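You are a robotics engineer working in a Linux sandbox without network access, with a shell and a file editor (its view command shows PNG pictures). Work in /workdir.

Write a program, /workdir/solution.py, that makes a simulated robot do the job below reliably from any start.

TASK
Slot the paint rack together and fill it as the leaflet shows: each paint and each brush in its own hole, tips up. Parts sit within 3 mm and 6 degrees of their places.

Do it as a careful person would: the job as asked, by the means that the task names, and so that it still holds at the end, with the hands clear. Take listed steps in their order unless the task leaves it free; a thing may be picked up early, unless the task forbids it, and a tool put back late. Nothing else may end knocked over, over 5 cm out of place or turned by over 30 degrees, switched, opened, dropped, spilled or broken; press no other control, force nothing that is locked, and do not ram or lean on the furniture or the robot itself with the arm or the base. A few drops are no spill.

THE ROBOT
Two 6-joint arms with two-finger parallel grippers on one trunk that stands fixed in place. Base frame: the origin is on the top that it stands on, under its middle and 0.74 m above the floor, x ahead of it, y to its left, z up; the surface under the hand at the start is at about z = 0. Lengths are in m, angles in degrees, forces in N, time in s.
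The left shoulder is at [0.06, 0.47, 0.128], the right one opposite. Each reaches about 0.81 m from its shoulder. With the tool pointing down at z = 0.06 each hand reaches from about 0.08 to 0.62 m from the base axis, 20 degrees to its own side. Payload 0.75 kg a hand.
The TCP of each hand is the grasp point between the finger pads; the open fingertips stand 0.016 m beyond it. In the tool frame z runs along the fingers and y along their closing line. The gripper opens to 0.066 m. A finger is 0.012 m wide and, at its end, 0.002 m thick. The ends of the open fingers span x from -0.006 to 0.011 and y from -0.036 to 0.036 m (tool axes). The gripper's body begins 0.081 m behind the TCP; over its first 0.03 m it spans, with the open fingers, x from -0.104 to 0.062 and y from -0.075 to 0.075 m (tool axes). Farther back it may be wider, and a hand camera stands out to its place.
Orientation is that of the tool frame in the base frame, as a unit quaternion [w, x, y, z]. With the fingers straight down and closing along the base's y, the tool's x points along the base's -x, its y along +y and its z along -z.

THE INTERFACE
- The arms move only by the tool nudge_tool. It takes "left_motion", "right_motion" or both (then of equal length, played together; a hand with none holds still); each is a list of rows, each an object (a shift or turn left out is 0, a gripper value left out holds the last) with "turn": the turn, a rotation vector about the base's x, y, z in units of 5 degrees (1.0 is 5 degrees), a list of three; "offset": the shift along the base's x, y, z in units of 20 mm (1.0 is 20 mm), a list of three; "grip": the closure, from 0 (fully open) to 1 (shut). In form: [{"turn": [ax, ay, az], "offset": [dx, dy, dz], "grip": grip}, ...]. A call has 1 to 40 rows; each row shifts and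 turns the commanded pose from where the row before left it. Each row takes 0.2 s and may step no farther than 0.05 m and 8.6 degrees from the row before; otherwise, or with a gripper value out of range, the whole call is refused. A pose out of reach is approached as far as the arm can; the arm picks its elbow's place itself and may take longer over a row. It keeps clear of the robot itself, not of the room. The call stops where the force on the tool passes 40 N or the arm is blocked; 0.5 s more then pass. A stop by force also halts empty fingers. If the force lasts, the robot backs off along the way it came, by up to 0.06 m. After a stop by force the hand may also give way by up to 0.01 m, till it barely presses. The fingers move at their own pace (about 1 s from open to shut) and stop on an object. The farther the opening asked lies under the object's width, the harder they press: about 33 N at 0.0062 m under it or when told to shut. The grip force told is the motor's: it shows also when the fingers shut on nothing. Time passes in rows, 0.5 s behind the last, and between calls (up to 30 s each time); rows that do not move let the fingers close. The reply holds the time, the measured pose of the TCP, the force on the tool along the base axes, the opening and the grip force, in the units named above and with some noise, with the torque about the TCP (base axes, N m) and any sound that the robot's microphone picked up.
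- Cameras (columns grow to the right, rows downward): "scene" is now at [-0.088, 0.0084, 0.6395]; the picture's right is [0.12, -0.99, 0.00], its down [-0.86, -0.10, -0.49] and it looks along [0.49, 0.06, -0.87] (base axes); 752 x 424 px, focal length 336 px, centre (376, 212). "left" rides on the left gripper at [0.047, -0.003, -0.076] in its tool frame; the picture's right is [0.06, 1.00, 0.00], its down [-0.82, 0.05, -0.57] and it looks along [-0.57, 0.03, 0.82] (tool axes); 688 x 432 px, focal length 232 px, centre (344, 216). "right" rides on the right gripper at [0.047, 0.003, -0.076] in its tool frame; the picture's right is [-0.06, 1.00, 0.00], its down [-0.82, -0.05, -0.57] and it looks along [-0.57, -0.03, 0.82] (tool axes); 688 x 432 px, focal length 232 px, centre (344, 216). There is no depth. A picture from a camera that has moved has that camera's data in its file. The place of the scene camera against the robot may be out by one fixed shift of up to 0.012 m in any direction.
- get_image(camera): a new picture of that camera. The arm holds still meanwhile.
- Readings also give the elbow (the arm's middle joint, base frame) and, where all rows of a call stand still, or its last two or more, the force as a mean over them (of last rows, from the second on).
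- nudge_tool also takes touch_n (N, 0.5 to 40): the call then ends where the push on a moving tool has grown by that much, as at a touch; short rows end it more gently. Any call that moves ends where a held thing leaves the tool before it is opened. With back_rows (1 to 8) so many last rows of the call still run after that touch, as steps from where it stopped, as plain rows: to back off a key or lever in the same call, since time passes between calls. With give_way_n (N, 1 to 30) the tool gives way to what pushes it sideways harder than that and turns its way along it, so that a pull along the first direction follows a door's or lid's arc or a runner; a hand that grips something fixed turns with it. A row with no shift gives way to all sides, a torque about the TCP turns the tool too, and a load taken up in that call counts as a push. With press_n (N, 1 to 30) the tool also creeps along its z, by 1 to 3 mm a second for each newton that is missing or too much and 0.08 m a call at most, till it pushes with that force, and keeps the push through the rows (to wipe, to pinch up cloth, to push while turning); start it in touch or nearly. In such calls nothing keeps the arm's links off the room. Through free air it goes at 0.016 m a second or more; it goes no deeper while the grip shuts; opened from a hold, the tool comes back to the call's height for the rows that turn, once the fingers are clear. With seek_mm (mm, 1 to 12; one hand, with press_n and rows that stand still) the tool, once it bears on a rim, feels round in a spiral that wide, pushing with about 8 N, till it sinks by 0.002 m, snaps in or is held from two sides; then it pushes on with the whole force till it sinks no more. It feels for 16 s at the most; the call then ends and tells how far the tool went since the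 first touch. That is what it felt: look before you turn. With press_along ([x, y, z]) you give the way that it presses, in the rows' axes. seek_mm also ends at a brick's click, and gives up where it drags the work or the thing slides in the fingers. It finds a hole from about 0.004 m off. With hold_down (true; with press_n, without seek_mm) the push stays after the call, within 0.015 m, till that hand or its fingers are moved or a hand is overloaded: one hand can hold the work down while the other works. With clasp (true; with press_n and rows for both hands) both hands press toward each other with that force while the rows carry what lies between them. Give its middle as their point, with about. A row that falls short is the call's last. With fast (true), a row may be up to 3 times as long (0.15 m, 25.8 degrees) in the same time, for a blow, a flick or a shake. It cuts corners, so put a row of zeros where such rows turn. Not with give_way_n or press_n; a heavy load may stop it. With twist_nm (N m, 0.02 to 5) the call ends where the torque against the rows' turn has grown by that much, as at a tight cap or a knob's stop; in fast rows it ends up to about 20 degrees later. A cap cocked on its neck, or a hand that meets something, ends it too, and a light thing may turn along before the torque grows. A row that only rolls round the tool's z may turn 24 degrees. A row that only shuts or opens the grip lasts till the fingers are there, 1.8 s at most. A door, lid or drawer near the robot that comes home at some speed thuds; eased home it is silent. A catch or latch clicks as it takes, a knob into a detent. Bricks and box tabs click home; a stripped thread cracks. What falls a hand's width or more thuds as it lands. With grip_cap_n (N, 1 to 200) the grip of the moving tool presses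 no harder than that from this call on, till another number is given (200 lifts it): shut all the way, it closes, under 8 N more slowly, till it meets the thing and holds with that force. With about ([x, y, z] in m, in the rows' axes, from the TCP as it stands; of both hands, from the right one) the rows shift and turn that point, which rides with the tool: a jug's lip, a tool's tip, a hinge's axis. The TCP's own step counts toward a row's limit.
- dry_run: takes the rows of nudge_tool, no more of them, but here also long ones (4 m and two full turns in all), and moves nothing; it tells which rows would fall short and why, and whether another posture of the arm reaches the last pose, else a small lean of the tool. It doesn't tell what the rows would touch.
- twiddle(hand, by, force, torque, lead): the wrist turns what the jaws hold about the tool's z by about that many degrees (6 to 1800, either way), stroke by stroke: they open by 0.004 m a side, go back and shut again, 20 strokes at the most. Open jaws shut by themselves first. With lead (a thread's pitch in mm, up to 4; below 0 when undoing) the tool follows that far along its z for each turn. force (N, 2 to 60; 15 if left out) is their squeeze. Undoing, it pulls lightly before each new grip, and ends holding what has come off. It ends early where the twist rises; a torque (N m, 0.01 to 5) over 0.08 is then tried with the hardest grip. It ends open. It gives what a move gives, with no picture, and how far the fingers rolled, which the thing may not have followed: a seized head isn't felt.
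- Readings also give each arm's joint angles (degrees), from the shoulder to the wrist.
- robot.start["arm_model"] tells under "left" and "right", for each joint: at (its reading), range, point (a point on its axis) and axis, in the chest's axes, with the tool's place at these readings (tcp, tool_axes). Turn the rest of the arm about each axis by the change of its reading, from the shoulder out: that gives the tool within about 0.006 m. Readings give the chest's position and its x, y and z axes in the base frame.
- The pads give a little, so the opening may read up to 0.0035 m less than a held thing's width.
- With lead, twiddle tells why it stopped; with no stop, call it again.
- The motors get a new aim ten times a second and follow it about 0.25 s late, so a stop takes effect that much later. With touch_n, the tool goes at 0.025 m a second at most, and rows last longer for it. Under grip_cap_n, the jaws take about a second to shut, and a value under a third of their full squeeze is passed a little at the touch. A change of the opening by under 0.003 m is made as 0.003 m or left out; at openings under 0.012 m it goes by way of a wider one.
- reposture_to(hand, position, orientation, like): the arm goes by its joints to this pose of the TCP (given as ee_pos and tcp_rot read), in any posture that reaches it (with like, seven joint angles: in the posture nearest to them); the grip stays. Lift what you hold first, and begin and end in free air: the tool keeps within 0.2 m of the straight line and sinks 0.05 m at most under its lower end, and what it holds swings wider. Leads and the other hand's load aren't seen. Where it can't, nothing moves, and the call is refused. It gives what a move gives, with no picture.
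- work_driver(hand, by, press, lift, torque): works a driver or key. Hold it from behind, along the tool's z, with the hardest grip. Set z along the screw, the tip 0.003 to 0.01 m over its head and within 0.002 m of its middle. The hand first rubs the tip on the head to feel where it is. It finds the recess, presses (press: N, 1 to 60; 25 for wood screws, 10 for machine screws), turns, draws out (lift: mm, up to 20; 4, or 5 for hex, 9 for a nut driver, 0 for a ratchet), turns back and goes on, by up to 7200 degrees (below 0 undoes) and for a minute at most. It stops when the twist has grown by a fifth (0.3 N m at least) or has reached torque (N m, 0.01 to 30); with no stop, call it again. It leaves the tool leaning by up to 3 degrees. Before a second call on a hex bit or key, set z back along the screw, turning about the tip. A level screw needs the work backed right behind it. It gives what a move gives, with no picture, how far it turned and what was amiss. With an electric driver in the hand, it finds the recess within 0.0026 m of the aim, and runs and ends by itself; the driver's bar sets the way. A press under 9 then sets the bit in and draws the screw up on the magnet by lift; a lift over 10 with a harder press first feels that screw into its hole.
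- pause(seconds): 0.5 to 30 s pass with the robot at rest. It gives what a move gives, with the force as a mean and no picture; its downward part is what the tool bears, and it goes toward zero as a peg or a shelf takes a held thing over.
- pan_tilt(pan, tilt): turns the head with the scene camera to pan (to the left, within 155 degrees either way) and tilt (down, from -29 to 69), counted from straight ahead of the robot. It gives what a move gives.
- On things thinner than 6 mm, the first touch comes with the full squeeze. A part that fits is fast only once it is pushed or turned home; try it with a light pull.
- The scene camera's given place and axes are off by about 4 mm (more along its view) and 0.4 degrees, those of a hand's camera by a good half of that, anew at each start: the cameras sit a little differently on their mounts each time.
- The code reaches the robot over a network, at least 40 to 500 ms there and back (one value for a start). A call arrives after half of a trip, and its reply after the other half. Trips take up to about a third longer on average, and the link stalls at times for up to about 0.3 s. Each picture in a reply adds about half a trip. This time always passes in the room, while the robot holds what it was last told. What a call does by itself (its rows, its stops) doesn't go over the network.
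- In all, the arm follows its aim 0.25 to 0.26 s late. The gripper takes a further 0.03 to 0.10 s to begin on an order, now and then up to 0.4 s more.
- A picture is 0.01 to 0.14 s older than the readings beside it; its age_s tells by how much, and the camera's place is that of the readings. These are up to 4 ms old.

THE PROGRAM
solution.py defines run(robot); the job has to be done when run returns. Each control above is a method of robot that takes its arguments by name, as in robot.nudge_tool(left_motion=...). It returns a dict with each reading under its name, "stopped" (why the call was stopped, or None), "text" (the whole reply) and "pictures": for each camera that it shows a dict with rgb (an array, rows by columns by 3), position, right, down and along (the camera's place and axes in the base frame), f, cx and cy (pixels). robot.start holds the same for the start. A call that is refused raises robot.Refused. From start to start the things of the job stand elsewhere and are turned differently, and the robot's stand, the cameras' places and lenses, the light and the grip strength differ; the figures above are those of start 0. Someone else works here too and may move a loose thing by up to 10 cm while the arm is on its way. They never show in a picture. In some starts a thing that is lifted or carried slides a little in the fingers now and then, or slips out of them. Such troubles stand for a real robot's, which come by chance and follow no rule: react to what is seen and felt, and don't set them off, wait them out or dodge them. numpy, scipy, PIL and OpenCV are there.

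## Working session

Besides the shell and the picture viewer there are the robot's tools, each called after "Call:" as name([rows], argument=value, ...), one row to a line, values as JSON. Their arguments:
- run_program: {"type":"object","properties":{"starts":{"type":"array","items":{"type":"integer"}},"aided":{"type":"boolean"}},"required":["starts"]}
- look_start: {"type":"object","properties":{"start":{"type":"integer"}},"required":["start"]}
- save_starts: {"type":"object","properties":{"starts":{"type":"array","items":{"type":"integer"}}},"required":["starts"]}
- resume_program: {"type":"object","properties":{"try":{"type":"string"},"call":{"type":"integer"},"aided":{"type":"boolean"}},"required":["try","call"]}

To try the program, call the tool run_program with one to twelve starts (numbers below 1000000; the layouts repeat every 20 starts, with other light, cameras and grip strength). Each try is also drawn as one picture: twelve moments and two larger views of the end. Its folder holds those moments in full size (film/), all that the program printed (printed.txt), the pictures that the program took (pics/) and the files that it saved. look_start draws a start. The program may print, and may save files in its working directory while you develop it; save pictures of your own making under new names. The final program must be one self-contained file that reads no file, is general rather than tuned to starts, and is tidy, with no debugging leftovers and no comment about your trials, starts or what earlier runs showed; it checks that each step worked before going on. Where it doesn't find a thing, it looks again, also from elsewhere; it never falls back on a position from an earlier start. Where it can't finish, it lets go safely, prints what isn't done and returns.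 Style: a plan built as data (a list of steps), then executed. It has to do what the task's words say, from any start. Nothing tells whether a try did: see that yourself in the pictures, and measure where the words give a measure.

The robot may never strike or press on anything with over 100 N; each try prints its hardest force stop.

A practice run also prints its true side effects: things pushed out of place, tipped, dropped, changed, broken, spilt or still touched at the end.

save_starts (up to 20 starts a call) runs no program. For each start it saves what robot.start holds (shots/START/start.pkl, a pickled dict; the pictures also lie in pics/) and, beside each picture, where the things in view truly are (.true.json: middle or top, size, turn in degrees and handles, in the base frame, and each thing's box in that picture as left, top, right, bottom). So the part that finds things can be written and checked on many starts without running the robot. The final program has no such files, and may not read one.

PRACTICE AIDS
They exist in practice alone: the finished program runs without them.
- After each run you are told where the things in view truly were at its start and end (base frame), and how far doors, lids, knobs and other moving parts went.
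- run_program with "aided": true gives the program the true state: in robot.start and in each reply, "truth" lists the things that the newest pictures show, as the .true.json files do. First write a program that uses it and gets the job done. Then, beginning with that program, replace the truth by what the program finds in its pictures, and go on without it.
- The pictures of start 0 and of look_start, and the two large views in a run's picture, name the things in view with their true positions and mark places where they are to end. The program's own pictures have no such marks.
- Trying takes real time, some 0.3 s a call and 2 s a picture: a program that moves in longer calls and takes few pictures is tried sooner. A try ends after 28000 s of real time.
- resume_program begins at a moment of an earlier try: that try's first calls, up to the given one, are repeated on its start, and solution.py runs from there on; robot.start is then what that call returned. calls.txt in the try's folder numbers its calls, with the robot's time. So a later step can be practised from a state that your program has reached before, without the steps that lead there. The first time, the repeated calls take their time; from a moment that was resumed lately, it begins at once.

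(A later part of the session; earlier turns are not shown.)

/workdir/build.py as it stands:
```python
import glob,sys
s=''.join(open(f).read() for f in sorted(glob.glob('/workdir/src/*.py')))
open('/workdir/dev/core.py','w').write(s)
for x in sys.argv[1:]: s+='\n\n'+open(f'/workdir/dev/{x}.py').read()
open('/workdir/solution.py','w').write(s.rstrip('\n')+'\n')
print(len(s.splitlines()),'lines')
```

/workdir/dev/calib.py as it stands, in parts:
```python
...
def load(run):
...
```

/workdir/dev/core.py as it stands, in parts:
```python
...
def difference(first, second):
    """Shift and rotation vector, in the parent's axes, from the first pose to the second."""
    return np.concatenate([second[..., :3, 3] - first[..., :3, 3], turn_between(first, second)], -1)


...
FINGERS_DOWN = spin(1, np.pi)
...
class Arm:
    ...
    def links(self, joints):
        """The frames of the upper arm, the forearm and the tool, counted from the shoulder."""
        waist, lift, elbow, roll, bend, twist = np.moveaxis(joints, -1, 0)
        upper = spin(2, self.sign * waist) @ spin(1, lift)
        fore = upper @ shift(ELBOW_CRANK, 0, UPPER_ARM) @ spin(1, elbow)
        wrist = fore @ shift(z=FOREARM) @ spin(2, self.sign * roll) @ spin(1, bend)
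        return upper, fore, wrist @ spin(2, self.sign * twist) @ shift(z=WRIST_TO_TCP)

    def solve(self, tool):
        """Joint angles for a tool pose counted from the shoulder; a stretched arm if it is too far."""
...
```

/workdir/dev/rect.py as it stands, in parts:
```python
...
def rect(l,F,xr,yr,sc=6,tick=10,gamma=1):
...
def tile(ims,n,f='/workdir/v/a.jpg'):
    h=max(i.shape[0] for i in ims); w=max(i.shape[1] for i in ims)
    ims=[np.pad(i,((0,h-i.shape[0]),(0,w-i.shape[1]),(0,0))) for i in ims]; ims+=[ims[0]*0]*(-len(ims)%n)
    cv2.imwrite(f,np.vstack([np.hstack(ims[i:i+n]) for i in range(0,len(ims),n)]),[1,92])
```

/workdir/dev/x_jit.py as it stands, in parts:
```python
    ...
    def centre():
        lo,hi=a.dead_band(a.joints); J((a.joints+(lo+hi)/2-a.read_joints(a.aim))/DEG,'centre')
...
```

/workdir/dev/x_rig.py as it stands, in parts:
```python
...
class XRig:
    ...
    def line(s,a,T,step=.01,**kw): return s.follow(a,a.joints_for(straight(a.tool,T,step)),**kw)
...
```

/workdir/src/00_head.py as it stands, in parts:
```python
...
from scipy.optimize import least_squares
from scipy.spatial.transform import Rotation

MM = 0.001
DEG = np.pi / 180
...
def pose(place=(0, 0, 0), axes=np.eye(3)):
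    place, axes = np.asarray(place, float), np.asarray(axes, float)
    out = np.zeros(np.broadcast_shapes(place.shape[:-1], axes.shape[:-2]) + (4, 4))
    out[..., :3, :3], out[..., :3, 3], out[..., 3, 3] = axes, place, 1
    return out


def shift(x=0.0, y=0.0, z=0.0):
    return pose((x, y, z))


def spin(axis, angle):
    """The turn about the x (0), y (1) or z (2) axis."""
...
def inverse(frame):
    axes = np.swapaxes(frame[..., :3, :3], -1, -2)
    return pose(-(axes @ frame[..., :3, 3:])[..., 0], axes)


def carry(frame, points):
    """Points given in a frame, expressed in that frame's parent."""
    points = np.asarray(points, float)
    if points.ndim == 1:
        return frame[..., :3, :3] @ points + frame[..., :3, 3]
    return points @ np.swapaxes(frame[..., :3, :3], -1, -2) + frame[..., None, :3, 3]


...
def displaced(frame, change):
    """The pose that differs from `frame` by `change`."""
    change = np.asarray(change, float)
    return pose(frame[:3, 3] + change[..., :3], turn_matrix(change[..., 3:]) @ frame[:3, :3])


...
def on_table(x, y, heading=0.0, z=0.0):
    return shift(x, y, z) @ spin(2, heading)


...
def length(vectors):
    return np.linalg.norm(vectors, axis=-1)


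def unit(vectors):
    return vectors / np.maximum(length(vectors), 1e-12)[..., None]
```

```bash
cd /workdir && cat > t1.py <<'E'
from dev.rect import *
L=pickle.load(open('runs/009_start7/log.pkl','rb'))
for i,l in enumerate(L): print(i,l['cam'][0],l['tag'],end='; ')
idx=[i for i,l in enumerate(L) if l['tag'] in('base','upper','brush','bottle','side_pre','side_side','back_side','riser','riser_under')]
seen={}
for i in idx: seen.setdefault(L[i]['tag'],i)
tile([L[i]['pic']['rgb'][:,:,::-1] for i in seen.values()],3)
E
python3 t1.py
```

```text
0 l ; 1 r ; 2 l ; 3 l ; 4 l ; 5 l ; 6 l ; 7 l ; 8 r ; 9 r ; 10 r ; 11 r ; 12 r ; 13 r ; 14 s scene; 15 r base; 16 r base; 17 r base; 18 r base; 19 r base; 20 r upper; 21 r upper; 22 r rest; 23 r brush; 24 r brush; 25 r lower; 26 r lower; 27 r bottle; 28 l side_pre; 29 l side_held; 30 r side_side; 31 r side_side; 32 r side_side; 33 l back_pre; 34 l back_held; 35 r back_side; 36 r back_side; 37 r back_side; 38 r riser; 39 r riser_held; 40 l riser_under; 41 l riser_under; 42 l riser_under; 43 l x; 44 l hand; 45 s hand; 46 r own; 47 l hand; 48 s hand; 49 r own; 50 l hand; 51 s hand; 52 r own; 53 l hand; 54 s hand; 55 r own; 56 l hand; 57 s hand; 58 r own; 59 l hand; 60 s hand; 61 r own; 62 l hand; 63 s hand; 64 r own; 65 l x; 66 l hand; 67 s hand; 68 r own; 69 l hand; 70 s hand; 71 r own; 72 l hand; 73 s hand; 74 r own; 75 l hand; 76 s hand; 77 r own; 78 l hand; 79 s hand; 80 r own; 81 l hand; 82 s hand; 83 r own; 84 l hand; 85 s hand; 86 r own; 
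```

View /workdir/v/a.jpg

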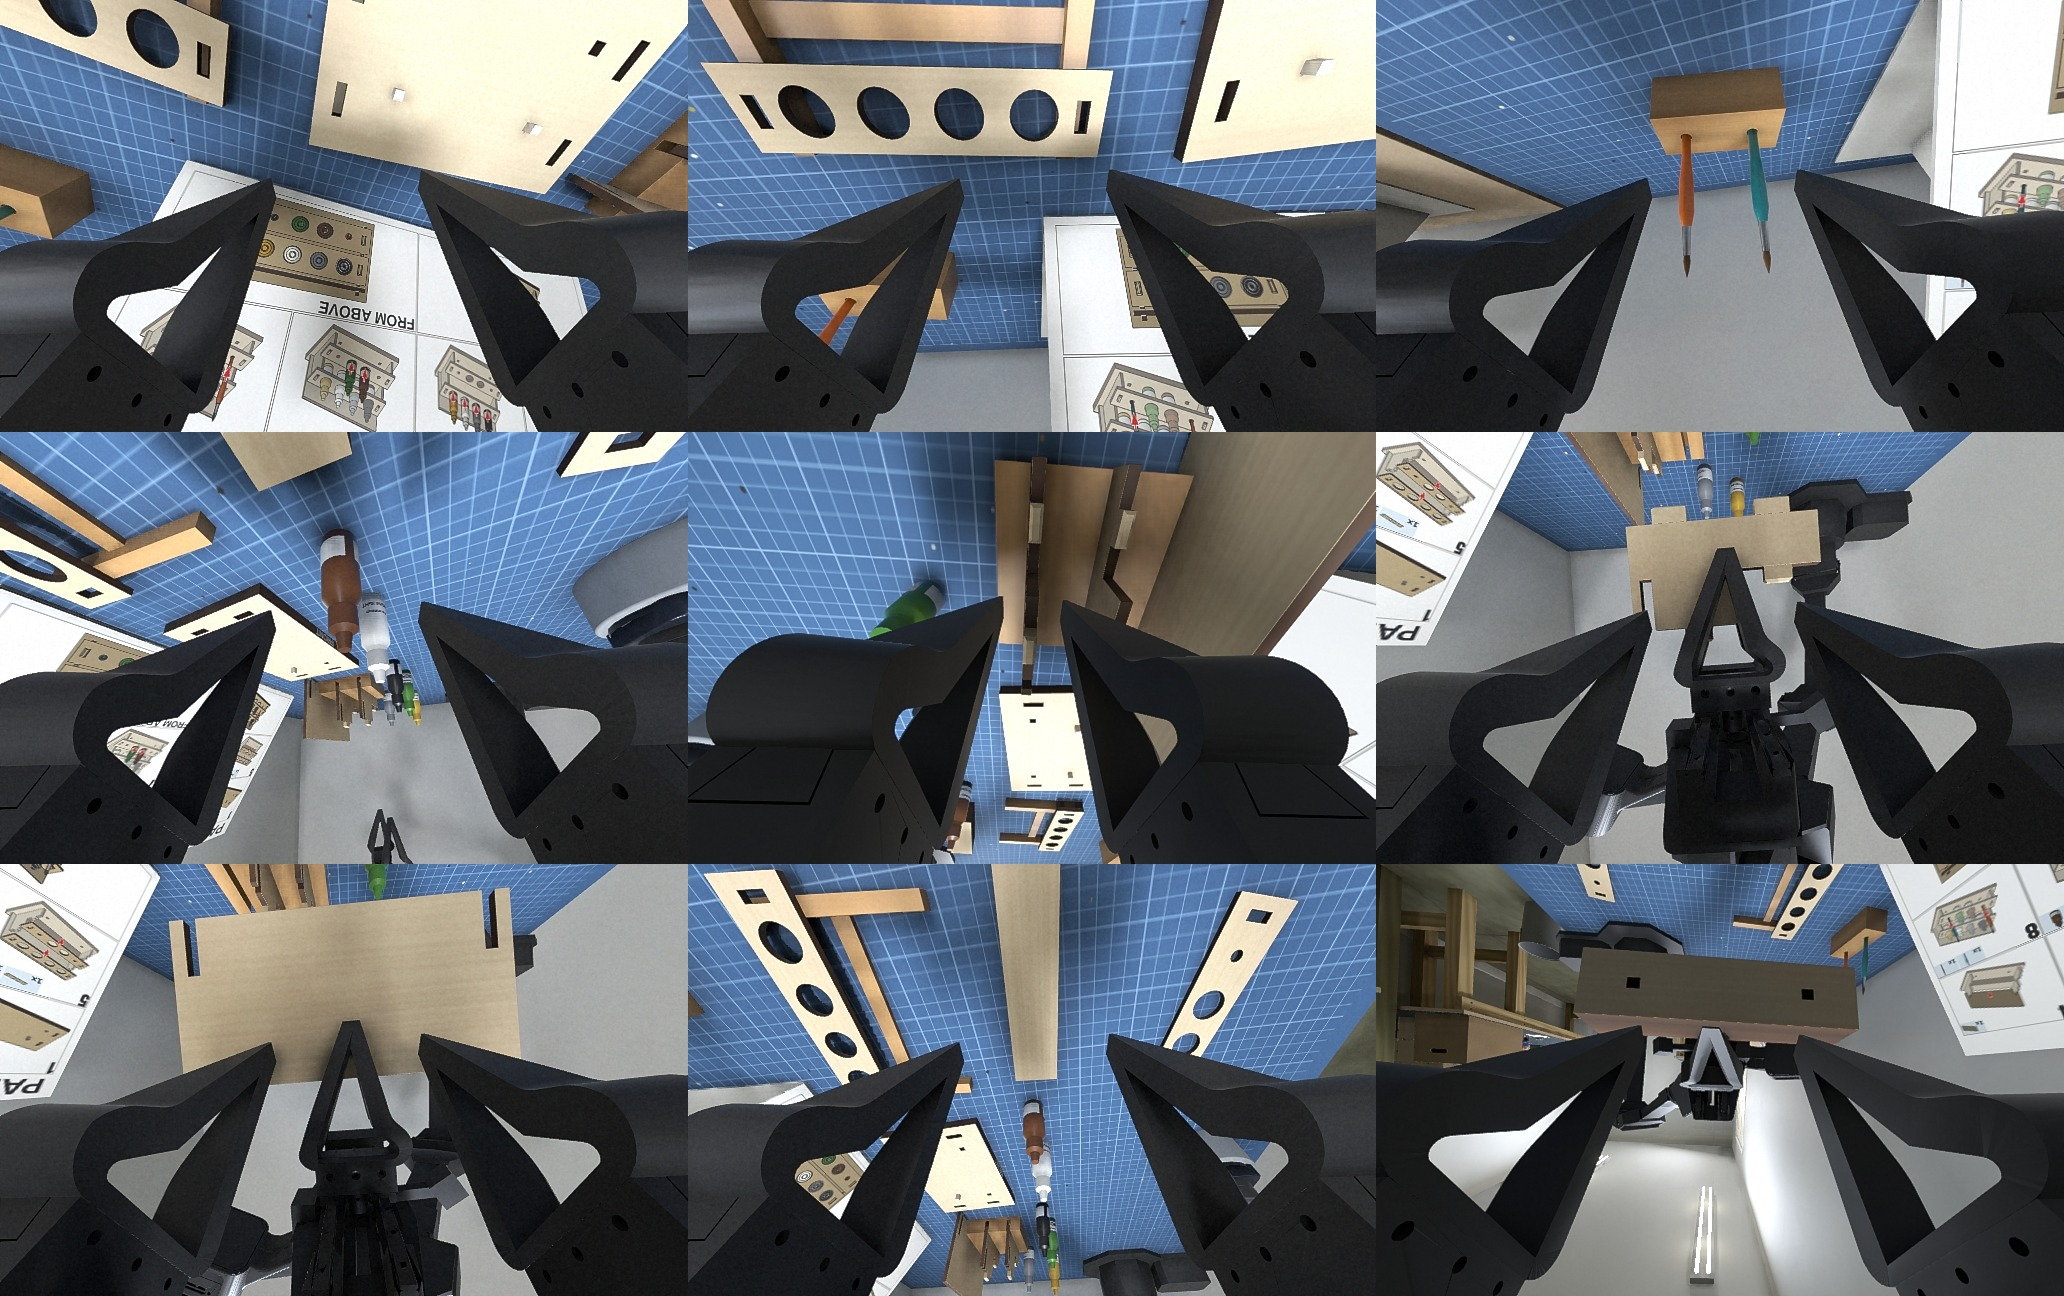

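```bash
cd /workdir && cat > src/30_kit.py <<'E'
# ------------------------------------------------------------------------------------------------
# The kit: shapes in mm, each upright on its z = 0 and turned as it is in the rack
# (x to the right as seen from the front, y to the back)
# ------------------------------------------------------------------------------------------------

@dataclass(eq=False)
class Shape:
    balls: np.ndarray           # middles and radii of balls that stand for it
    boxes: np.ndarray = None    # boards: low and high corners of the boxes they are made of
    rims: np.ndarray = None     # boards: points on the faces' rims, the rims' directions, the faces' normals
    profile: np.ndarray = None  # round things: heights, radii and slopes of the surface's normal
    faces: list = None          # boards: the outline and the holes of the upper face


def rectangle(x, y, wide, deep):
    return np.array([x, y]) + np.array([(-1, -1), (1, -1), (1, 1), (-1, 1)]) * (wide / 2, deep / 2)


def circle(x, y, diameter):
    angles = np.linspace(0, 2 * np.pi, diameter + 6, endpoint=False)
    return np.array([x, y]) + np.c_[np.cos(angles), np.sin(angles)] * diameter / 2 / np.cos(angles[1] / 2)


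def packed(low, high, largest):
    """Balls that fill a box."""
    low, high = np.array(low, float), np.array(high, float)
    radius = min(largest, (high - low).min() / 2)
    counts = np.ceil((high - low - 2 * radius) / max(1.3 * radius, 9) - 0.01).astype(int) + 1
    rows = map(np.linspace, low + radius, high - radius, counts)
    return np.array([(*middle, radius) for middle in itertools.product(*rows)])


def board(plane, thickness, outline, holes=(), blocks=None):
    """A cut board; `plane` is the frame in its middle that outline and holes are drawn in."""
    axes, middle = plane[:3, :3], plane[:3, 3]
    rims, faces = [], []
    for loop in [np.array(outline, float)] + [hole[::-1] for hole in holes]:
        corners = loop @ axes[:, :2].T + middle
        faces.append((corners + axes[:, 2] * thickness / 2) * MM)
        for first, second in zip(corners, np.roll(corners, -1, 0)):
            count = max(1, int(length(second - first) / 2.3) - 1)
            for point, side in itertools.product(np.linspace(first, second, count + 2)[1:-1], (1, -1)):
                normal = side * axes[:, 2]
                rims.append([(point + normal * thickness / 2) * MM, side * unit(second - first), normal])
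    blocks = blocks or [(*np.min(outline, 0), *np.max(outline, 0))]
    boxes = np.sort([carry(plane, [(a, b, -thickness / 2), (c, d, thickness / 2)]) for a, b, c, d in blocks], 1)
    balls = np.vstack([packed(low, high, 5) for low, high in boxes])
    return Shape(balls * MM, boxes * MM, np.array(rims), faces=faces)


def slab(wide, deep, high, holes=()):
    return board(shift(z=high / 2), high, rectangle(0, 0, wide, deep), holes)


def turned(*stations):
    """A round thing, from its heights and diameters."""
    heights, radii = (np.array(stations, float) / (1, 2)).T
    z = np.arange(1, heights[-1], 1.5)
    slopes = (np.interp(z - 0.2, heights, radii) - np.interp(z + 0.2, heights, radii)) / 0.4
    profile = np.c_[z, np.interp(z, heights, radii), np.arctan(slopes)]
    foot = [(0, radii[0], -slope) for slope in np.arange(3, 90, 4) * DEG]
    z = np.arange(radii[0], heights[-1] - radii[-1] + 1, 4)
    balls = np.c_[0 * z, 0 * z, z, np.hypot(z[:, None] - profile[:, 0], profile[:, 1]).min(1)]
    return Shape(balls * MM, profile=np.vstack([foot, profile]) * (MM, MM, 1))


ALONG_RACK = pose(axes=np.c_[X, Z, -Y])
ACROSS_RACK = pose(axes=np.c_[Y, Z, X])
TAB_SLOTS = [rectangle(x, 0, 7, 17) for x in (-87, 87)]

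BASE = slab(204, 128, 12, [rectangle(x, y, 7, 21) for x in (-87, 87) for y in (-30, 30)]
            + [rectangle(x, -31, 7, 7) for x in (-60, 60)])
RISER = slab(160, 40, 30)
UPPER_PLATE = slab(196, 44, 6, TAB_SLOTS + [circle(x, 0, 26) for x in (-60, -20, 20, 60)])
LOWER_PLATE = slab(196, 44, 6, TAB_SLOTS + [circle(x, 0, 26 if abs(x) < 40 else 9) for x in (-60, -20, 20, 60)])
SIDE_PANEL = board(ACROSS_RACK, 6,
                   [(-56, 9), (-40, 9), (-40, 0), (-20, 0), (-20, 9), (20, 9), (20, 0), (40, 0), (40, 9), (56, 9),
                    (56, 71), (50.5, 71), (50.5, 41), (43.5, 41), (43.5, 71), (26, 71), (26, 79), (10, 79),
                    (10, 71), (-6, 71), (-6, 39), (-23, 39), (-23, 47), (-39, 47), (-39, 39), (-56, 39)],
                   blocks=[(-56, 9, 56, 39), (-6, 9, 43.5, 71), (50.5, 9, 56, 71), (-40, 0, -20, 12),
                           (20, 0, 40, 12), (-39, 36, -23, 49), (10, 68, 26, 81)])
BACK_PANEL = board(ALONG_RACK, 6,
                   [(-98, 0), (-90.5, 0), (-90.5, 32), (-83.5, 32), (-83.5, 0), (83.5, 0), (83.5, 32), (90.5, 32),
                    (90.5, 0), (98, 0), (98, 100), (-98, 100)],
                   blocks=[(-98, 32, 98, 100), (-83.5, 0, 83.5, 35), (-98, 0, -90.5, 35), (90.5, 0, 98, 35)])
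BOTTLE = turned((0, 24), (46, 24), (54, 17), (55, 16.5), (67, 16.5), (70, 8), (79, 6))
BRUSH = turned((0, 5), (40, 7.3), (60, 8), (80, 10.8), (102, 10.8), (113, 7), (134, 5), (148, 2))
HOLDER = slab(110, 128, 25)
BRUSH_STAND = slab(44, 96, 40)


@dataclass(eq=False)
class Thing:
    name: str
    shape: Shape
    colour: str = "wood"
    pose: np.ndarray = None

    def at(self, frame):
        return Thing(self.name, self.shape, self.colour, frame)


E
cat > src/40_room.py <<'E'
# ------------------------------------------------------------------------------------------------
# Solids: how near they come to each other, and what they hide
# ------------------------------------------------------------------------------------------------

FAR = 30 * MM
FINGERTIPS = np.array([4, 0, 14]) * MM


def finger_balls():
    """The finger on the tool's +y side, in mm, with the gripper shut."""
    heights = (-16, 0, 20, 28, 45, 60, 80)
    balls = []
    for height in (-15, -13, -10, -7, -3, 2, 8, 15, 23, 32, 42, 53, 66):
        inner = 0.085 * (height + 16)
        outer, low, high = (np.interp(height, heights, row) for row in (
            (2, 10, 19, 22, 26, 26, 26), (-1, -10, -20, -24, -27, -20, -20), (9, 13, 19, 21, 30, 20, 20)))
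        radius = (outer - inner) / 2
        balls += [(x, inner + radius, -height, radius) for x in np.linspace(low + radius, high - radius, 4)]
    return np.array(balls)


FINGER = finger_balls() * MM
PALM = np.vstack([packed((-30, -77, -101), (26, 77, -74), 14), packed((-110, -27, -135), (-38, 27, -83), 20),
                  [(52, 0, -81, 16), (35, 0, -95, 14), (-12, 0, -115, 28)],
                  np.linspace((0, 0, -145, 42), (0, 0, -205, 42), 4)]) * MM
FOREARM_BALLS = np.linspace((0, 0, 0, 45), (0, 0, 270, 36), 11) * MM
UPPER_ARM_BALLS = np.linspace((0, 0, 120, 45), (0, 0, 300, 45), 7) * MM


def carry_balls(frame, balls):
    middles = carry(frame, balls[:, :3])
    return np.concatenate([middles, np.broadcast_to(balls[:, 3:], middles.shape[:-1] + (1,))], -1)


def hand_balls(opening):
    finger = FINGER + (0, opening / 2, 0, 0)
    return np.vstack([finger, finger * (1, -1, 1, 1), PALM])


def arm_parts(arm, joints, opening):
    """The frames of an arm's hand, forearm and upper arm, each with its balls."""
    upper, fore, tool = (arm.stand @ link for link in arm.links(joints + arm.zeros))
    return [(tool, hand_balls(opening)), (fore, FOREARM_BALLS), (upper, UPPER_ARM_BALLS)]


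def arm_solids(arm, joints, opening):
    return [Thing("arm", Shape(balls), pose=frame) for frame, balls in arm_parts(arm, joints, opening)]


def block(name, low, high, frame=np.eye(4)):
    return Thing(name, Shape(None, np.array([[low, high]], float)), pose=frame)


def bounds(shape):
    if shape.boxes is not None:
        return shape.boxes[:, 0].min(0), shape.boxes[:, 1].max(0)
    middles, radii = shape.balls[:, :3], shape.balls[:, 3:]
    return (middles - radii).min(0), (middles + radii).max(0)


def clearance(balls, solids):
    """For each set of balls in a stack, the least gap to the solids, up to FAR."""
    flat = balls.reshape(-1, 4)
    middles, radii = np.ascontiguousarray(flat[:, :3].T), flat[:, 3].copy()
    gaps = np.full(len(flat), FAR)
    for solid in solids:
        low, high = bounds(solid.shape)
        back = inverse(solid.pose)
        local = back[:3, :3] @ middles + back[:3, 3:]
        outside = np.abs(local - (low + high)[:, None] / 2) - (high - low)[:, None] / 2
        near = np.flatnonzero(outside.max(0) - radii < gaps)
        points, shape = local.T[near], solid.shape
        if shape.boxes is not None:
            beyond = np.maximum(shape.boxes[:, 0] - points[:, None], points[:, None] - shape.boxes[:, 1])
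            distance = length(np.maximum(beyond, 0)) + np.minimum(beyond.max(2), 0)
        else:
            distance = cdist(points, shape.balls[:, :3]) - shape.balls[:, 3]
        gaps[near] = np.minimum(gaps[near], distance.min(1) - radii[near])
    return gaps.reshape(balls.shape[:-1]).min(-1)


def hidden(points, eye, solids):
    """Which of the points lie behind one of the solids, seen from the eye."""
    out = np.zeros(len(points), bool)
    for solid in solids:
        back, shape = inverse(solid.pose), solid.shape
        starts = carry(back, points)
        ways = carry(back, eye) - starts + 1e-9
        if shape.boxes is not None:
            walls = shape.boxes + np.array([[0.3], [-0.3]]) * MM
            times = (walls[:, :, :, None] - starts.T) / ways.T
            enter, leave = times.min(1).max(1), times.max(1).min(1)
            out |= (np.maximum(enter, 0) < np.minimum(leave, 1)).any(0)
        else:
            middles, reach, ways = shape.balls[:, :3], length(ways)[:, None], unit(ways)
            along = ways @ middles.T - (ways * starts).sum(1)[:, None]
            inside = cdist(starts, middles, "sqeuclidean") - along ** 2 < (shape.balls[:, 3] - 0.4 * MM) ** 2
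            out |= (inside & (along > 0) & (along < reach - shape.balls[:, 3])).any(1)
    return out


E
cat > src/50_fit.py <<'E'
# ------------------------------------------------------------------------------------------------
# Measuring: a shape's edges are laid on the edges in the pictures
# ------------------------------------------------------------------------------------------------

COARSE = 8
WOODINESS = np.array([1.0, 0.2, -0.8])
BRIGHTNESS = np.ones(3) / 3


class View:
    """A picture with its camera's true pose, and with how far off the robot is where it shows."""

    def __init__(self, picture, camera, robot_balls):
        self.camera, self.eye = camera, camera[:3, 3]
        self.focus, self.centre = picture["f"], np.array([picture["cx"], picture["cy"]]) - 0.5
        self.colours = cv2.GaussianBlur(picture["rgb"].astype(np.float32), (0, 0), 0.6)
        self.size = np.array(self.colours.shape[1::-1])
        v, u = np.mgrid[:self.size[1]:COARSE, :self.size[0]:COARSE] + COARSE / 2
        rays = unit(np.stack([u - self.centre[0], v - self.centre[1], 0 * u + self.focus], -1))
        middles, radii = carry(inverse(camera), robot_balls[:, :3]), 1.15 * robot_balls[:, 3] + 1.5 * MM
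        distance = length(middles)
        radii += 0.5 * COARSE * distance / self.focus
        rim = np.sqrt(np.maximum(distance ** 2 - radii ** 2, 0))
        covered = (rays @ middles.T > rim) & (distance > 1.3 * radii)
        self.robot_distance = np.where(covered, distance - radii, np.inf).min(-1)

    def pixels(self, points):
        local = carry(inverse(self.camera), points)
        return local[..., :2] / np.maximum(local[..., 2:], 1e-4) * self.focus + self.centre

    def shows(self, points):
        pixels = self.pixels(points)
        inside = ((pixels > 4) & (pixels < self.size - 5)).all(-1)
        u, v = (pixels * inside[:, None] / COARSE).astype(int).T
        return inside & (length(points - self.eye) < self.robot_distance[v, u])

    def sample(self, pixels):
        return cv2.remap(self.colours, pixels.astype(np.float32), None, cv2.INTER_CUBIC,
                         borderMode=cv2.BORDER_REPLICATE)


def edges_of(thing, eye):
    """Points on a thing's edges as seen from the eye, the ways across them, and what lies inside:
    a light face (1), a round side (0), or the background of a dark cut edge (-1)."""
    eye = carry(inverse(thing.pose), eye)
    if thing.shape.profile is None:
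        points, along, facing = np.moveaxis(thing.shape.rims, 1, 0)
        rays = unit(eye - points)
        across, slant = unit(np.cross(along, rays)), (rays * facing).sum(1)
        cut_edge_shows = (rays * np.cross(along, facing)).sum(1) > 0.3
        kinds = np.where(slant > 0.1, 1, -1)
        kept = (slant > 0.1) | cut_edge_shows
    else:
        z, radius, slope = np.tile(thing.shape.profile, (2, 1)).T
        cosine = (radius - np.tan(slope) * (eye[2] - z)) / length(eye[:2])
        angle = np.arctan2(eye[1], eye[0]) + np.repeat([1, -1], len(z) // 2) * np.arccos(np.clip(cosine, -1, 1))
        outward = np.c_[np.cos(angle), np.sin(angle)]
        points, across = np.c_[outward * radius[:, None], z], unit(np.c_[outward, np.tan(slope)])
        before_itself = hidden(points + 0.2 * unit(points - eye), eye, [thing.at(np.eye(4))])
        kinds, kept = np.zeros(len(z), int), (np.abs(cosine) < 1) & ~before_itself
    return carry(thing.pose, points[kept]), across[kept] @ thing.pose[:3, :3].T, kinds[kept]


def steps_across(view, pixels, normals, kinds, reach):
    """For each pixel on lines across the expected edges: how well a step of colour there suits, and
    where exactly it lies."""
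    offsets = np.arange(-reach - 3, reach + 4)
    strips = view.sample(pixels[:, None] + offsets[:, None] * normals[:, None])
    steepness = length(strips[:, 3:-1] - strips[:, 1:-3])
    before, here, after = steepness[:, :-2], steepness[:, 1:-1], steepness[:, 2:]
    places = offsets[3:-3] + (after - before) / np.maximum(4 * here - 2 * before - 2 * after, 1e-3)
    inner, outer = (strips[:, :-6] + strips[:, 1:-5]) / 2, (strips[:, 5:-1] + strips[:, 6:]) / 2
    step, kinds = inner - outer, kinds[:, None]
    contrast = np.minimum(length(step), 1.5 * here) / ((inner + outer) @ BRIGHTNESS + 60)
    suits = np.where(kinds > 0, (step @ WOODINESS > 0) & (inner[..., 0] > 0.93 * inner[..., 2]),
                     np.where(kinds < 0, (step @ BRIGHTNESS > 0) & (outer[..., 0] > 0.75 * outer[..., 2]),
                              inner[..., 2] < 1.35 * inner[..., :2].max(-1) + 8))
    return ((here >= before) & (here > after) & suits) * np.clip((contrast - 0.04) / 0.14, 0, 1), places


def edge_evidence(things, views, others, pivot, spread, widest):
    """How the expected edges move with the things' pose, and the steps of colour beside them."""
    lines = []
    for view in views:
        points, across, kinds = map(np.concatenate, zip(*(edges_of(thing, view.eye) for thing in things)))
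        kept = np.flatnonzero(view.shows(points))
        kept = kept[::1 + len(kept) * len(views) // 2500]
        kept = kept[~hidden(points[kept], view.eye, things + others)]
        if len(kept) > 5:
            points, across = points[kept], across[kept]
            normals = (across @ view.camera[:3, :3])[:, :2]
            scale = view.focus / ((points - view.eye) @ view.camera[:3, 2]) / length(normals)
            across = across @ pivot[:3, :3]
            slopes = np.c_[across, np.cross(carry(inverse(pivot), points), across)] * scale[:, None] * spread
            lines.append((slopes, view, view.pixels(points), unit(normals), kinds[kept]))
    if not lines:
        return None
    slopes = np.vstack([line[0] for line in lines])
    reach = int(np.clip(2.5 * np.percentile(length(slopes), 90), 3, widest))
    suits, places = map(np.vstack, zip(*(steps_across(*line[1:], reach) for line in lines)))
    return slopes, suits, places, np.concatenate([np.where(line[4] < 0, 0.4, 1) for line in lines])


def likeliest_change(slopes, suits, weights):
    """Searches ever more narrowly for the change of pose that brings most edges onto steps."""
    random = np.random.default_rng(0)
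    some = random.permutation(len(slopes))[:500]
    slopes, suits, weights = slopes[some], np.pad(suits[some], ((0, 0), (1, 1))), weights[some]
    middle, scatter, width = np.zeros(6), np.eye(6), suits.shape[1]
    for _ in range(10):
        blur = np.clip(0.25 * np.sqrt(((slopes @ scatter) * slopes).sum(1).mean()), 0.7, 4)
        table = cv2.GaussianBlur(cv2.dilate(suits, np.ones((1, 2 * int(blur) + 1))), (6 * int(blur) + 5, 1), blur)
        trials = random.multivariate_normal(middle, scatter, 400, method="cholesky")
        columns = np.clip(trials @ slopes.T + width / 2, 0, width - 1).astype(int)
        merit = table.take(columns + width * np.arange(len(slopes))) @ weights
        best = trials[np.argsort(-merit * (1 - 0.005 * (trials ** 2).sum(1)))[:25]]
        middle, scatter = best.mean(0), 0.9 * np.cov(best.T) + 0.2 * scatter
    return middle


@dataclass
class Fit:
    change: np.ndarray  # takes the poses that were expected to the ones found
    match: float        # the share of the expected edges that are there
    edges: float        # how many edge points were in sight


def fit(things, views, others, pivot, spread):
    """Fits things that move as one. `spread` tells how far (mm, degrees) they may be from where they
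    are expected, along and about the axes of the frame `pivot`; `others` may hide them."""
    spread = np.multiply(spread, np.repeat([MM, DEG], 3))
    total, change = np.zeros(6), np.eye(4)
    for searched in (1, 0.35, 0, 0):
        moved = [thing.at(change @ thing.pose) for thing in things]
        evidence = edge_evidence(moved, views, others, change @ pivot, spread * (searched or 1), 45 if searched else 3)
        if evidence is None:
            return Fit(np.eye(4), 0, 0)
        slopes, suits, places, weights = evidence
        step = searched * likeliest_change(slopes, suits, weights) if searched else np.zeros(6)
        for tolerance in () if searched else (1.5, 1.0, 0.7, 0.7):
            misses = places - (slopes @ step)[:, None]
            merits = suits / (1 + (misses / tolerance) ** 2) ** 2
            nearest = np.arange(len(slopes)), merits.argmax(1)
            weighted = slopes.T * merits[nearest] * weights
            step += np.linalg.solve(weighted @ slopes + np.eye(6), weighted @ misses[nearest] - total - step)
        total += step
        change = change @ pivot @ displaced(np.eye(4), step * spread) @ inverse(pivot)
    there = ((suits > 0.25) & (np.abs(places - (slopes @ step)[:, None]) < 1)).any(1)
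    return Fit(change, there @ weights / (weights.sum() + 5), weights.sum())


E
sed -i 's/^from scipy.spatial.transform import Rotation/from scipy.spatial.distance import cdist\nfrom scipy.spatial.transform import Rotation/' src/00_head.py
python3 build.py
cat > dev/vt.py <<'E'
from dev.rect import *
import time
def mkview(l):
    balls=np.vstack([carry_balls(l['tool'][h],hand_balls(l['open'][h])) for h in l['tool']])
    v=View(l['pic'],cam(l),balls); v.rgb=l['pic']['rgb']; return v
def draw(v,things,others=[],sc=2,crop=True,mask=True):
    im=cv2.resize(v.rgb[:,:,::-1],None,fx=sc,fy=sc,interpolation=cv2.INTER_CUBIC); A=[]
    if mask:
        m=cv2.resize(np.isfinite(v.robot_distance).astype(np.uint8),None,fx=sc*COARSE,fy=sc*COARSE,interpolation=0)
        cv2.drawContours(im,cv2.findContours(m,cv2.RETR_LIST,1)[0],-1,(255,0,255),1)
    for t in things:
        p,a,k=edges_of(t,v.eye); ok=v.shows(p)&~hidden(p,v.eye,things+others)
        for q,kk in zip((v.pixels(p[ok])+.5)*sc-.5,k[ok]):
            A.append(q); u,w=np.round(q).astype(int); im[w,u]=[(0,255,255),(0,0,255),(0,255,0)][kk]
            if sc>=2: cv2.circle(im,(u,w),1,[(0,255,255),(0,0,255),(0,255,0)][kk],-1)
    if crop and A:
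        lo=np.maximum(np.min(A,0)-25,0).astype(int); hi=(np.max(A,0)+25).astype(int); im=im[lo[1]:hi[1],lo[0]:hi[0]]
    return im
def show(T): return np.round(np.r_[T[:3,3]*1000,Rotation.from_matrix(T[:3,:3]).as_euler('xyz')/DEG],2)
E
cat > t1.py <<'E'
from dev.vt import *
L=pickle.load(open('runs/009_start7/log.pkl','rb'))
def test(shape,T,sets,spread,name):
    for ids in sets:
        V=[mkview(L[i]) for i in ids]; t=Thing(name,shape,pose=T); t0=time.time()
        f=fit([t],V,[],T,spread); print(name,ids,show(f.change@T),round(f.match,2),int(f.edges),round(time.time()-t0,2))
    return draw(V[0],[t.at(f.change@T)])
ims=[test(BASE,on_table(.357,-.005,-84*DEG),[[14],[15],[16],[17],[18],[19],[15,16,17,18,19]],(5,5,2,1,1,3),'base'),
test(UPPER_PLATE,on_table(.385,-.259,-94*DEG,.014),[[14],[20],[21],[22],[20,21,22]],(5,5,2,1,1,3),'upper'),
test(LOWER_PLATE,on_table(.058,-.208,76*DEG),[[14],[25],[26],[25,26]],(5,5,2,1,1,3),'lower'),
test(BOTTLE,on_table(.225,-.124),[[14],[27],[38],[27,38]],(5,5,.1,.1,.1,.1),'bottle'),
test(BRUSH,on_table(.516,-.354),[[23],[24],[23,24]],(3,3,1,2,2,.1),'brush')]
T=L[30]['tool']['left']@FINGERS_DOWN@shift(z=-.045)
for a in (-90,90): im=test(SIDE_PANEL,T@spin(2,a*DEG),[[30],[31],[32],[30,31,32]],(2,3,3,3,2,2),'side'); ims.append(im)
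T=L[35]['tool']['left']@FINGERS_DOWN@shift(z=-.085)
ims.append(test(BACK_PANEL,T,[[35],[36],[37],[35,36,37]],(3,2,3,2,3,2),'back'))
tile(ims,3)
E
python3 t1.py
```

```text
709 lines
base [14] [353.27  -7.75   0.68   0.53   0.11 -85.67] 0.88 412 0.03
base [15] [353.41  -7.92  -0.24   0.01   0.13 -85.73] 0.81 176 0.01
base [16] [353.41  -7.85  -0.16  -0.     0.01 -85.79] 0.89 337 0.02
base [17] [353.51  -7.89  -0.1    0.01   0.   -85.8 ] 0.9 258 0.02
base [18] [353.47  -7.81  -0.21   0.03   0.06 -85.78] 0.87 284 0.02
base [19] [353.46  -7.8   -0.13   0.01   0.02 -85.79] 0.88 307 0.02
base [15, 16, 17, 18, 19] [353.46  -7.85  -0.13  -0.     0.03 -85.79] 0.89 1361 0.05
upper [14] [ 384.35 -258.4    14.08    0.54    0.12  -94.37] 0.87 397 0.02
upper [20] [ 384.22 -258.4    13.94   -0.05   -0.01  -94.5 ] 0.93 364 0.02
upper [21] [ 384.21 -258.45   13.99   -0.14    0.03  -94.5 ] 0.92 364 0.02
upper [22] [ 384.23 -258.5    14.04    0.22    0.06  -94.47] 0.86 292 0.02
upper [20, 21, 22] [ 384.22 -258.43   13.97   -0.02    0.03  -94.49] 0.91 1022 0.05
lower [14] [  57.71 -207.5     0.01   -0.27   -0.2    75.87] 0.99 330 0.02
lower [25] [  57.5  -207.3    -0.04    0.09   -0.1    75.8 ] 0.92 198 0.01
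lower [26] [  57.53 -207.24   -0.02    0.22    0.13   75.82] 0.92 196 0.01
lower [25, 26] [  57.49 -207.28   -0.12    0.25   -0.01   75.8 ] 0.93 394 0.02
bottle [14] [ 228.06 -125.01   -0.      0.     -0.     -0.  ] 0.84 88 0.01
bottle [27] [ 224.43 -122.28    0.01    0.01    0.01    0.  ] 0.75 122 0.01
bottle [38] [ 224.37 -121.98    0.      0.     -0.01    0.  ] 0.87 120 0.01
bottle [27, 38] [ 224.41 -122.27    0.02    0.01   -0.     -0.  ] 0.83 242 0.02
brush [23] [ 517.71 -355.47   -0.47   -0.12    0.98   -0.  ] 0.61 218 0.02
brush [24] [ 517.86 -353.92   -0.2    -0.56    0.57   -0.  ] 0.58 216 0.01
brush [23, 24] [ 515.75 -354.6     0.17   -0.56   -0.42    0.  ] 0.59 434 0.03
side [30] [270.74  79.1  203.     1.09  -0.81 -89.95] 0.86 114 0.01
side [31] [272.46  80.17 203.7    1.31  -0.87 -89.78] 0.9 136 0.01
side [32] [270.05  78.95 203.56   1.01  -1.01 -89.58] 0.9 110 0.01
side [30, 31, 32] [271.36  77.55 204.23   0.78  -1.24 -89.  ] 0.51 362 0.02
side [30] [270.71  79.2  202.93  -1.3    0.8   89.76] 0.59 115 0.01
side [31] [272.38  80.28 203.61  -1.64   0.91  89.73] 0.54 127 0.01
side [32] [270.06  79.01 203.51  -1.12   1.04  90.33] 0.49 138 0.01
side [30, 31, 32] [270.65  79.7  202.94  -0.51   1.54  91.6 ] 0.33 375 0.03
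back [35] [271.39  79.87 162.5    0.45  -1.9   -0.69] 0.7 213 0.02
back [36] [270.06  79.34 163.4    1.35  -1.55  -0.25] 0.76 128 0.01
back [37] [272.72  78.75 162.74   1.88  -1.12   0.37] 0.82 159 0.01
back [35, 36, 37] [271.19  79.06 162.99  -0.72  -1.69  -0.42] 0.59 505 0.03
```

View /workdir/v/a.jpg

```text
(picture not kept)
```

```bash
cd /workdir && cat >> dev/vt.py <<'E'
def residuals(thing,views):
    # mean outward miss (mm) per straight edge of the light faces
    out={}
    for v,t in zip(views,thing):
        p,a,k=edges_of(t,v.eye); ok=v.shows(p)&~hidden(p,v.eye,[t])&(k>0); p,a,k=p[ok],a[ok],k[ok]
        n=(a@v.camera[:3,:3])[:,:2]; sc=v.focus/((p-v.eye)@v.camera[:3,2])/length(n)
        s,pl=steps_across(v,v.pixels(p),unit(n),k,5); j=(s/(1+.02*pl**2)).argmax(1); m=pl[np.arange(len(p)),j]; g=s.max(1)>.3
        loc=carry(inverse(t.pose),p); R=t.shape.rims; ii=cdist(loc,R[:,0]).argmin(1); o=np.cross(R[ii,1],R[ii,2])
        m=m/sc/((o@t.pose[:3,:3].T)*a).sum(1)
        for q,oo,mm in zip(loc[g],o[g],m[g]):
            ax=np.abs(oo).argmax()
            if abs(oo[ax])>.9999: out.setdefault(('xyz'[ax],round(q[ax]*1000,1)),[]).append((q[ax]+mm*oo[ax])*1000)
            else: out.setdefault(('round',round(q[0]*50)*20 if abs(abs(q[0])-.06)<.005 else 0),[]).append(mm*1000)
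    print('; '.join(f"{k[0]}{k[1]}:{np.median(x):.2f}({len(x)})" for k,x in sorted(out.items())))
E
cat > t1.py <<'E'
from dev.vt import *
L=pickle.load(open('runs/009_start7/log.pkl','rb'))
for i in list(range(15,44)):
    l=L[i]; print(i,l['tag'],None if l['fix'] is None else np.round(difference(l['model'],l['fix'])*np.repeat([1000,57.3],3),2))
def test(shape,T,ids,spread,name):
    V=[mkview(L[i]) for i in ids]; t=Thing(name,shape,pose=T); print(name)
    residuals([t.at(fit([t],[v],[],T,spread).change@T) for v in V],V)
test(BASE,on_table(.357,-.005,-84*DEG),[15,16,17,18,19],(5,5,.1,.1,.1,3),'base')
test(UPPER_PLATE,on_table(.385,-.259,-94*DEG,.014),[20,21,22],(5,5,2,1,1,3),'upper')
test(LOWER_PLATE,on_table(.058,-.208,76*DEG),[25,26],(5,5,2,1,1,3),'lower')
T=L[30]['tool']['left']@FINGERS_DOWN@shift(z=-.045)
test(SIDE_PANEL,T@spin(2,-90*DEG),[30,31,32],(2,3,3,3,2,2),'side')
T=L[35]['tool']['left']@FINGERS_DOWN@shift(z=-.085)
test(BACK_PANEL,T,[35,36,37],(3,2,3,2,3,2),'back')
E
python3 t1.py
```

```text
15 base [-0.08  0.06  0.21  0.01 -0.02  0.04]
16 base [ 0.07  0.09  0.14  0.01 -0.01  0.03]
17 base [-0.05 -0.12 -0.2   0.01 -0.01  0.02]
18 base [ 0.23 -0.13 -0.02 -0.02  0.04  0.02]
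19 base [-0.08  0.2  -0.   -0.01 -0.02  0.03]
20 upper [-0.   -0.09  0.16 -0.   -0.01  0.03]
21 upper [0.14 0.09 0.05 0.02 0.01 0.01]
22 rest [-0.06 -0.17  0.06  0.04  0.04  0.01]
23 brush [ 0.12  0.1  -0.16 -0.03  0.03 -0.02]
24 brush [-0.09 -0.   -0.03  0.05 -0.05  0.03]
25 lower [-0.34 -0.16  0.01 -0.04 -0.   -0.  ]
26 lower [-0.13 -0.1   0.15 -0.01  0.02 -0.  ]
27 bottle [0.01 0.04 0.13 0.06 0.04 0.07]
28 side_pre [ 0.2   0.   -0.07 -0.02  0.03  0.01]
29 side_held [ 0.11  0.1   0.04 -0.02  0.    0.  ]
30 side_side [ 0.19 -0.39 -0.83  0.16 -0.01  0.  ]
31 side_side [ 0.05  0.12 -0.09  0.08  0.01  0.  ]
32 side_side [-0.16 -0.05 -0.27  0.03 -0.01 -0.05]
33 back_pre [ 0.05 -0.06  0.03 -0.03  0.   -0.01]
34 back_held [ 0.1  -0.16  0.11 -0.01  0.   -0.01]
35 back_side [-0.35  0.55  0.18 -0.03 -0.02 -0.03]
36 back_side [-0.9   0.86  1.07 -0.16 -0.11 -0.07]
37 back_side [-0.25  0.13 -0.4   0.05  0.03 -0.04]
38 riser [ 0.22  0.15  0.08  0.04  0.04 -0.01]
39 riser_held [-0.01  0.06 -0.05  0.02  0.02 -0.01]
40 riser_under [-0.3   0.02  0.47  0.07 -0.01  0.02]
41 riser_under [0.01 0.18 0.01 0.03 0.02 0.02]
42 riser_under [-0.09  0.02  0.39  0.06  0.03 -0.  ]
43 x [ 0.06  0.45 -0.63 -0.03 -0.01 -0.01]
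base
x-102.0:-102.01(171); x-90.5:-89.10(51); x-83.5:-82.91(51); x-63.5:-63.28(8); x-56.5:-56.68(8); x56.5:56.58(6); x63.5:63.50(6); x83.5:82.77(72); x90.5:89.34(72); x102.0:102.00(244); y-64.0:-63.98(308); y-40.5:-40.31(17); y-34.5:-34.48(15); y-27.5:-27.53(14); y-19.5:-19.72(16); y19.5:19.56(16); y40.5:40.34(14); y64.0:63.97(272)
upper
round-60:-0.04(22); round0:-0.05(316); round60:-0.04(20); x-98.0:-98.01(42); x-90.5:-89.47(12); x-83.5:-82.65(12); x83.5:82.52(17); x90.5:89.48(17); x98.0:98.03(47); y-22.0:-21.99(251); y-8.5:-8.39(10); y8.5:8.34(8); y22.0:22.00(219)
lower
round-60:-0.01(14); round0:-0.08(92); round60:0.00(14); x-98.0:-98.00(18); x-90.5:-89.56(6); x-83.5:-82.43(6); x-64.5:-64.46(1); x55.5:55.44(1); x83.5:82.50(6); x90.5:89.56(6); x98.0:98.02(11); y-22.0:-22.01(84); y-8.5:-8.41(4); y8.5:8.40(4); y22.0:22.00(127)
side
y-56.0:-55.98(36); y-40.0:-40.16(6); y-39.0:-39.27(6); y-23.0:-21.88(6); y-20.0:-19.88(6); y20.0:19.91(6); y40.0:40.11(6); y43.5:43.55(24); y50.5:50.49(24); y56.0:55.96(62); z0.0:-0.08(42); z9.0:9.04(72); z39.0:39.03(23); z41.0:42.33(6); z47.0:49.05(15); z71.0:71.51(5)
back
x-98.0:-98.54(73); x-90.5:-90.30(24); x-83.5:-83.23(24); x83.5:83.16(24); x90.5:90.01(24); x98.0:98.07(73); z0.0:-0.01(148); z32.0:33.57(8); z100.0:100.02(59)
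```

```bash
cd /workdir && cat > t1.py <<'E'
from dev.vt import *
L=pickle.load(open('runs/009_start7/log.pkl','rb'))
ims=[]
for shape,ids,G in ((SIDE_PANEL,(30,31,32),shift(z=-.045)@spin(2,-90*DEG)),(BACK_PANEL,(35,36,37),shift(z=-.085))):
  for i in ids:
    l=L[i]; H=l['tool']['left']@FINGERS_DOWN; T=H@G; v=mkview(l); out=[]
    for c in ('fix','model'):
        v.camera=l[c]; v.eye=l[c][:3,3]
        F=fit([Thing('',shape,pose=T)],[v],[],T,(3,3,3,3,3,2)).change@T; out.append(show(inverse(H)@F))
    print(i,show(H),*out)
    if i==31: ims.append(rect(l,F@ACROSS_RACK@shift(z=.003),(-60,60),(-5,85),7))
    if i==35: ims.append(rect(l,F@ALONG_RACK@shift(z=.003),(70,105),(-5,45),12))
tile(ims,2)
E
python3 t1.py
```

```text
30 [272.05  80.83 246.32  -0.55  -0.81  -0.16] [ -1.91  -1.35 -43.3    0.28  -0.32 -89.75] [ -2.12  -1.22 -42.85   0.29  -0.49 -89.82]
31 [273.89  81.73 246.36  -0.52  -0.92   0.28] [ -2.11  -1.17 -42.65   0.38  -0.38 -89.98] [ -2.16  -1.38 -42.74   0.38  -0.44 -90.  ]
32 [271.49  80.16 246.45  -0.59  -0.83  -0.09] [ -2.05  -0.87 -42.85   0.16  -0.58 -89.42] [ -2.01  -0.91 -42.62   0.14  -0.67 -89.36]
35 [270.48  79.86 245.97  -0.44  -0.89  -0.08] [ -0.58   0.82 -83.59   1.18  -1.13  -0.82] [ -0.49   0.33 -83.69   1.35  -1.16  -0.88]
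36 [270.57  79.5  245.91  -0.49  -0.9   -0.08] [ -1.84   0.65 -82.57   2.13  -0.73  -0.26] [ -1.29   0.08 -83.22   2.36  -0.65  -0.25]
37 [270.68  79.37 246.05  -0.51  -0.91  -0.08] [  0.75   0.32 -83.46   2.83  -0.07   0.63] [  0.93   0.18 -83.18   2.83  -0.08   0.69]
```

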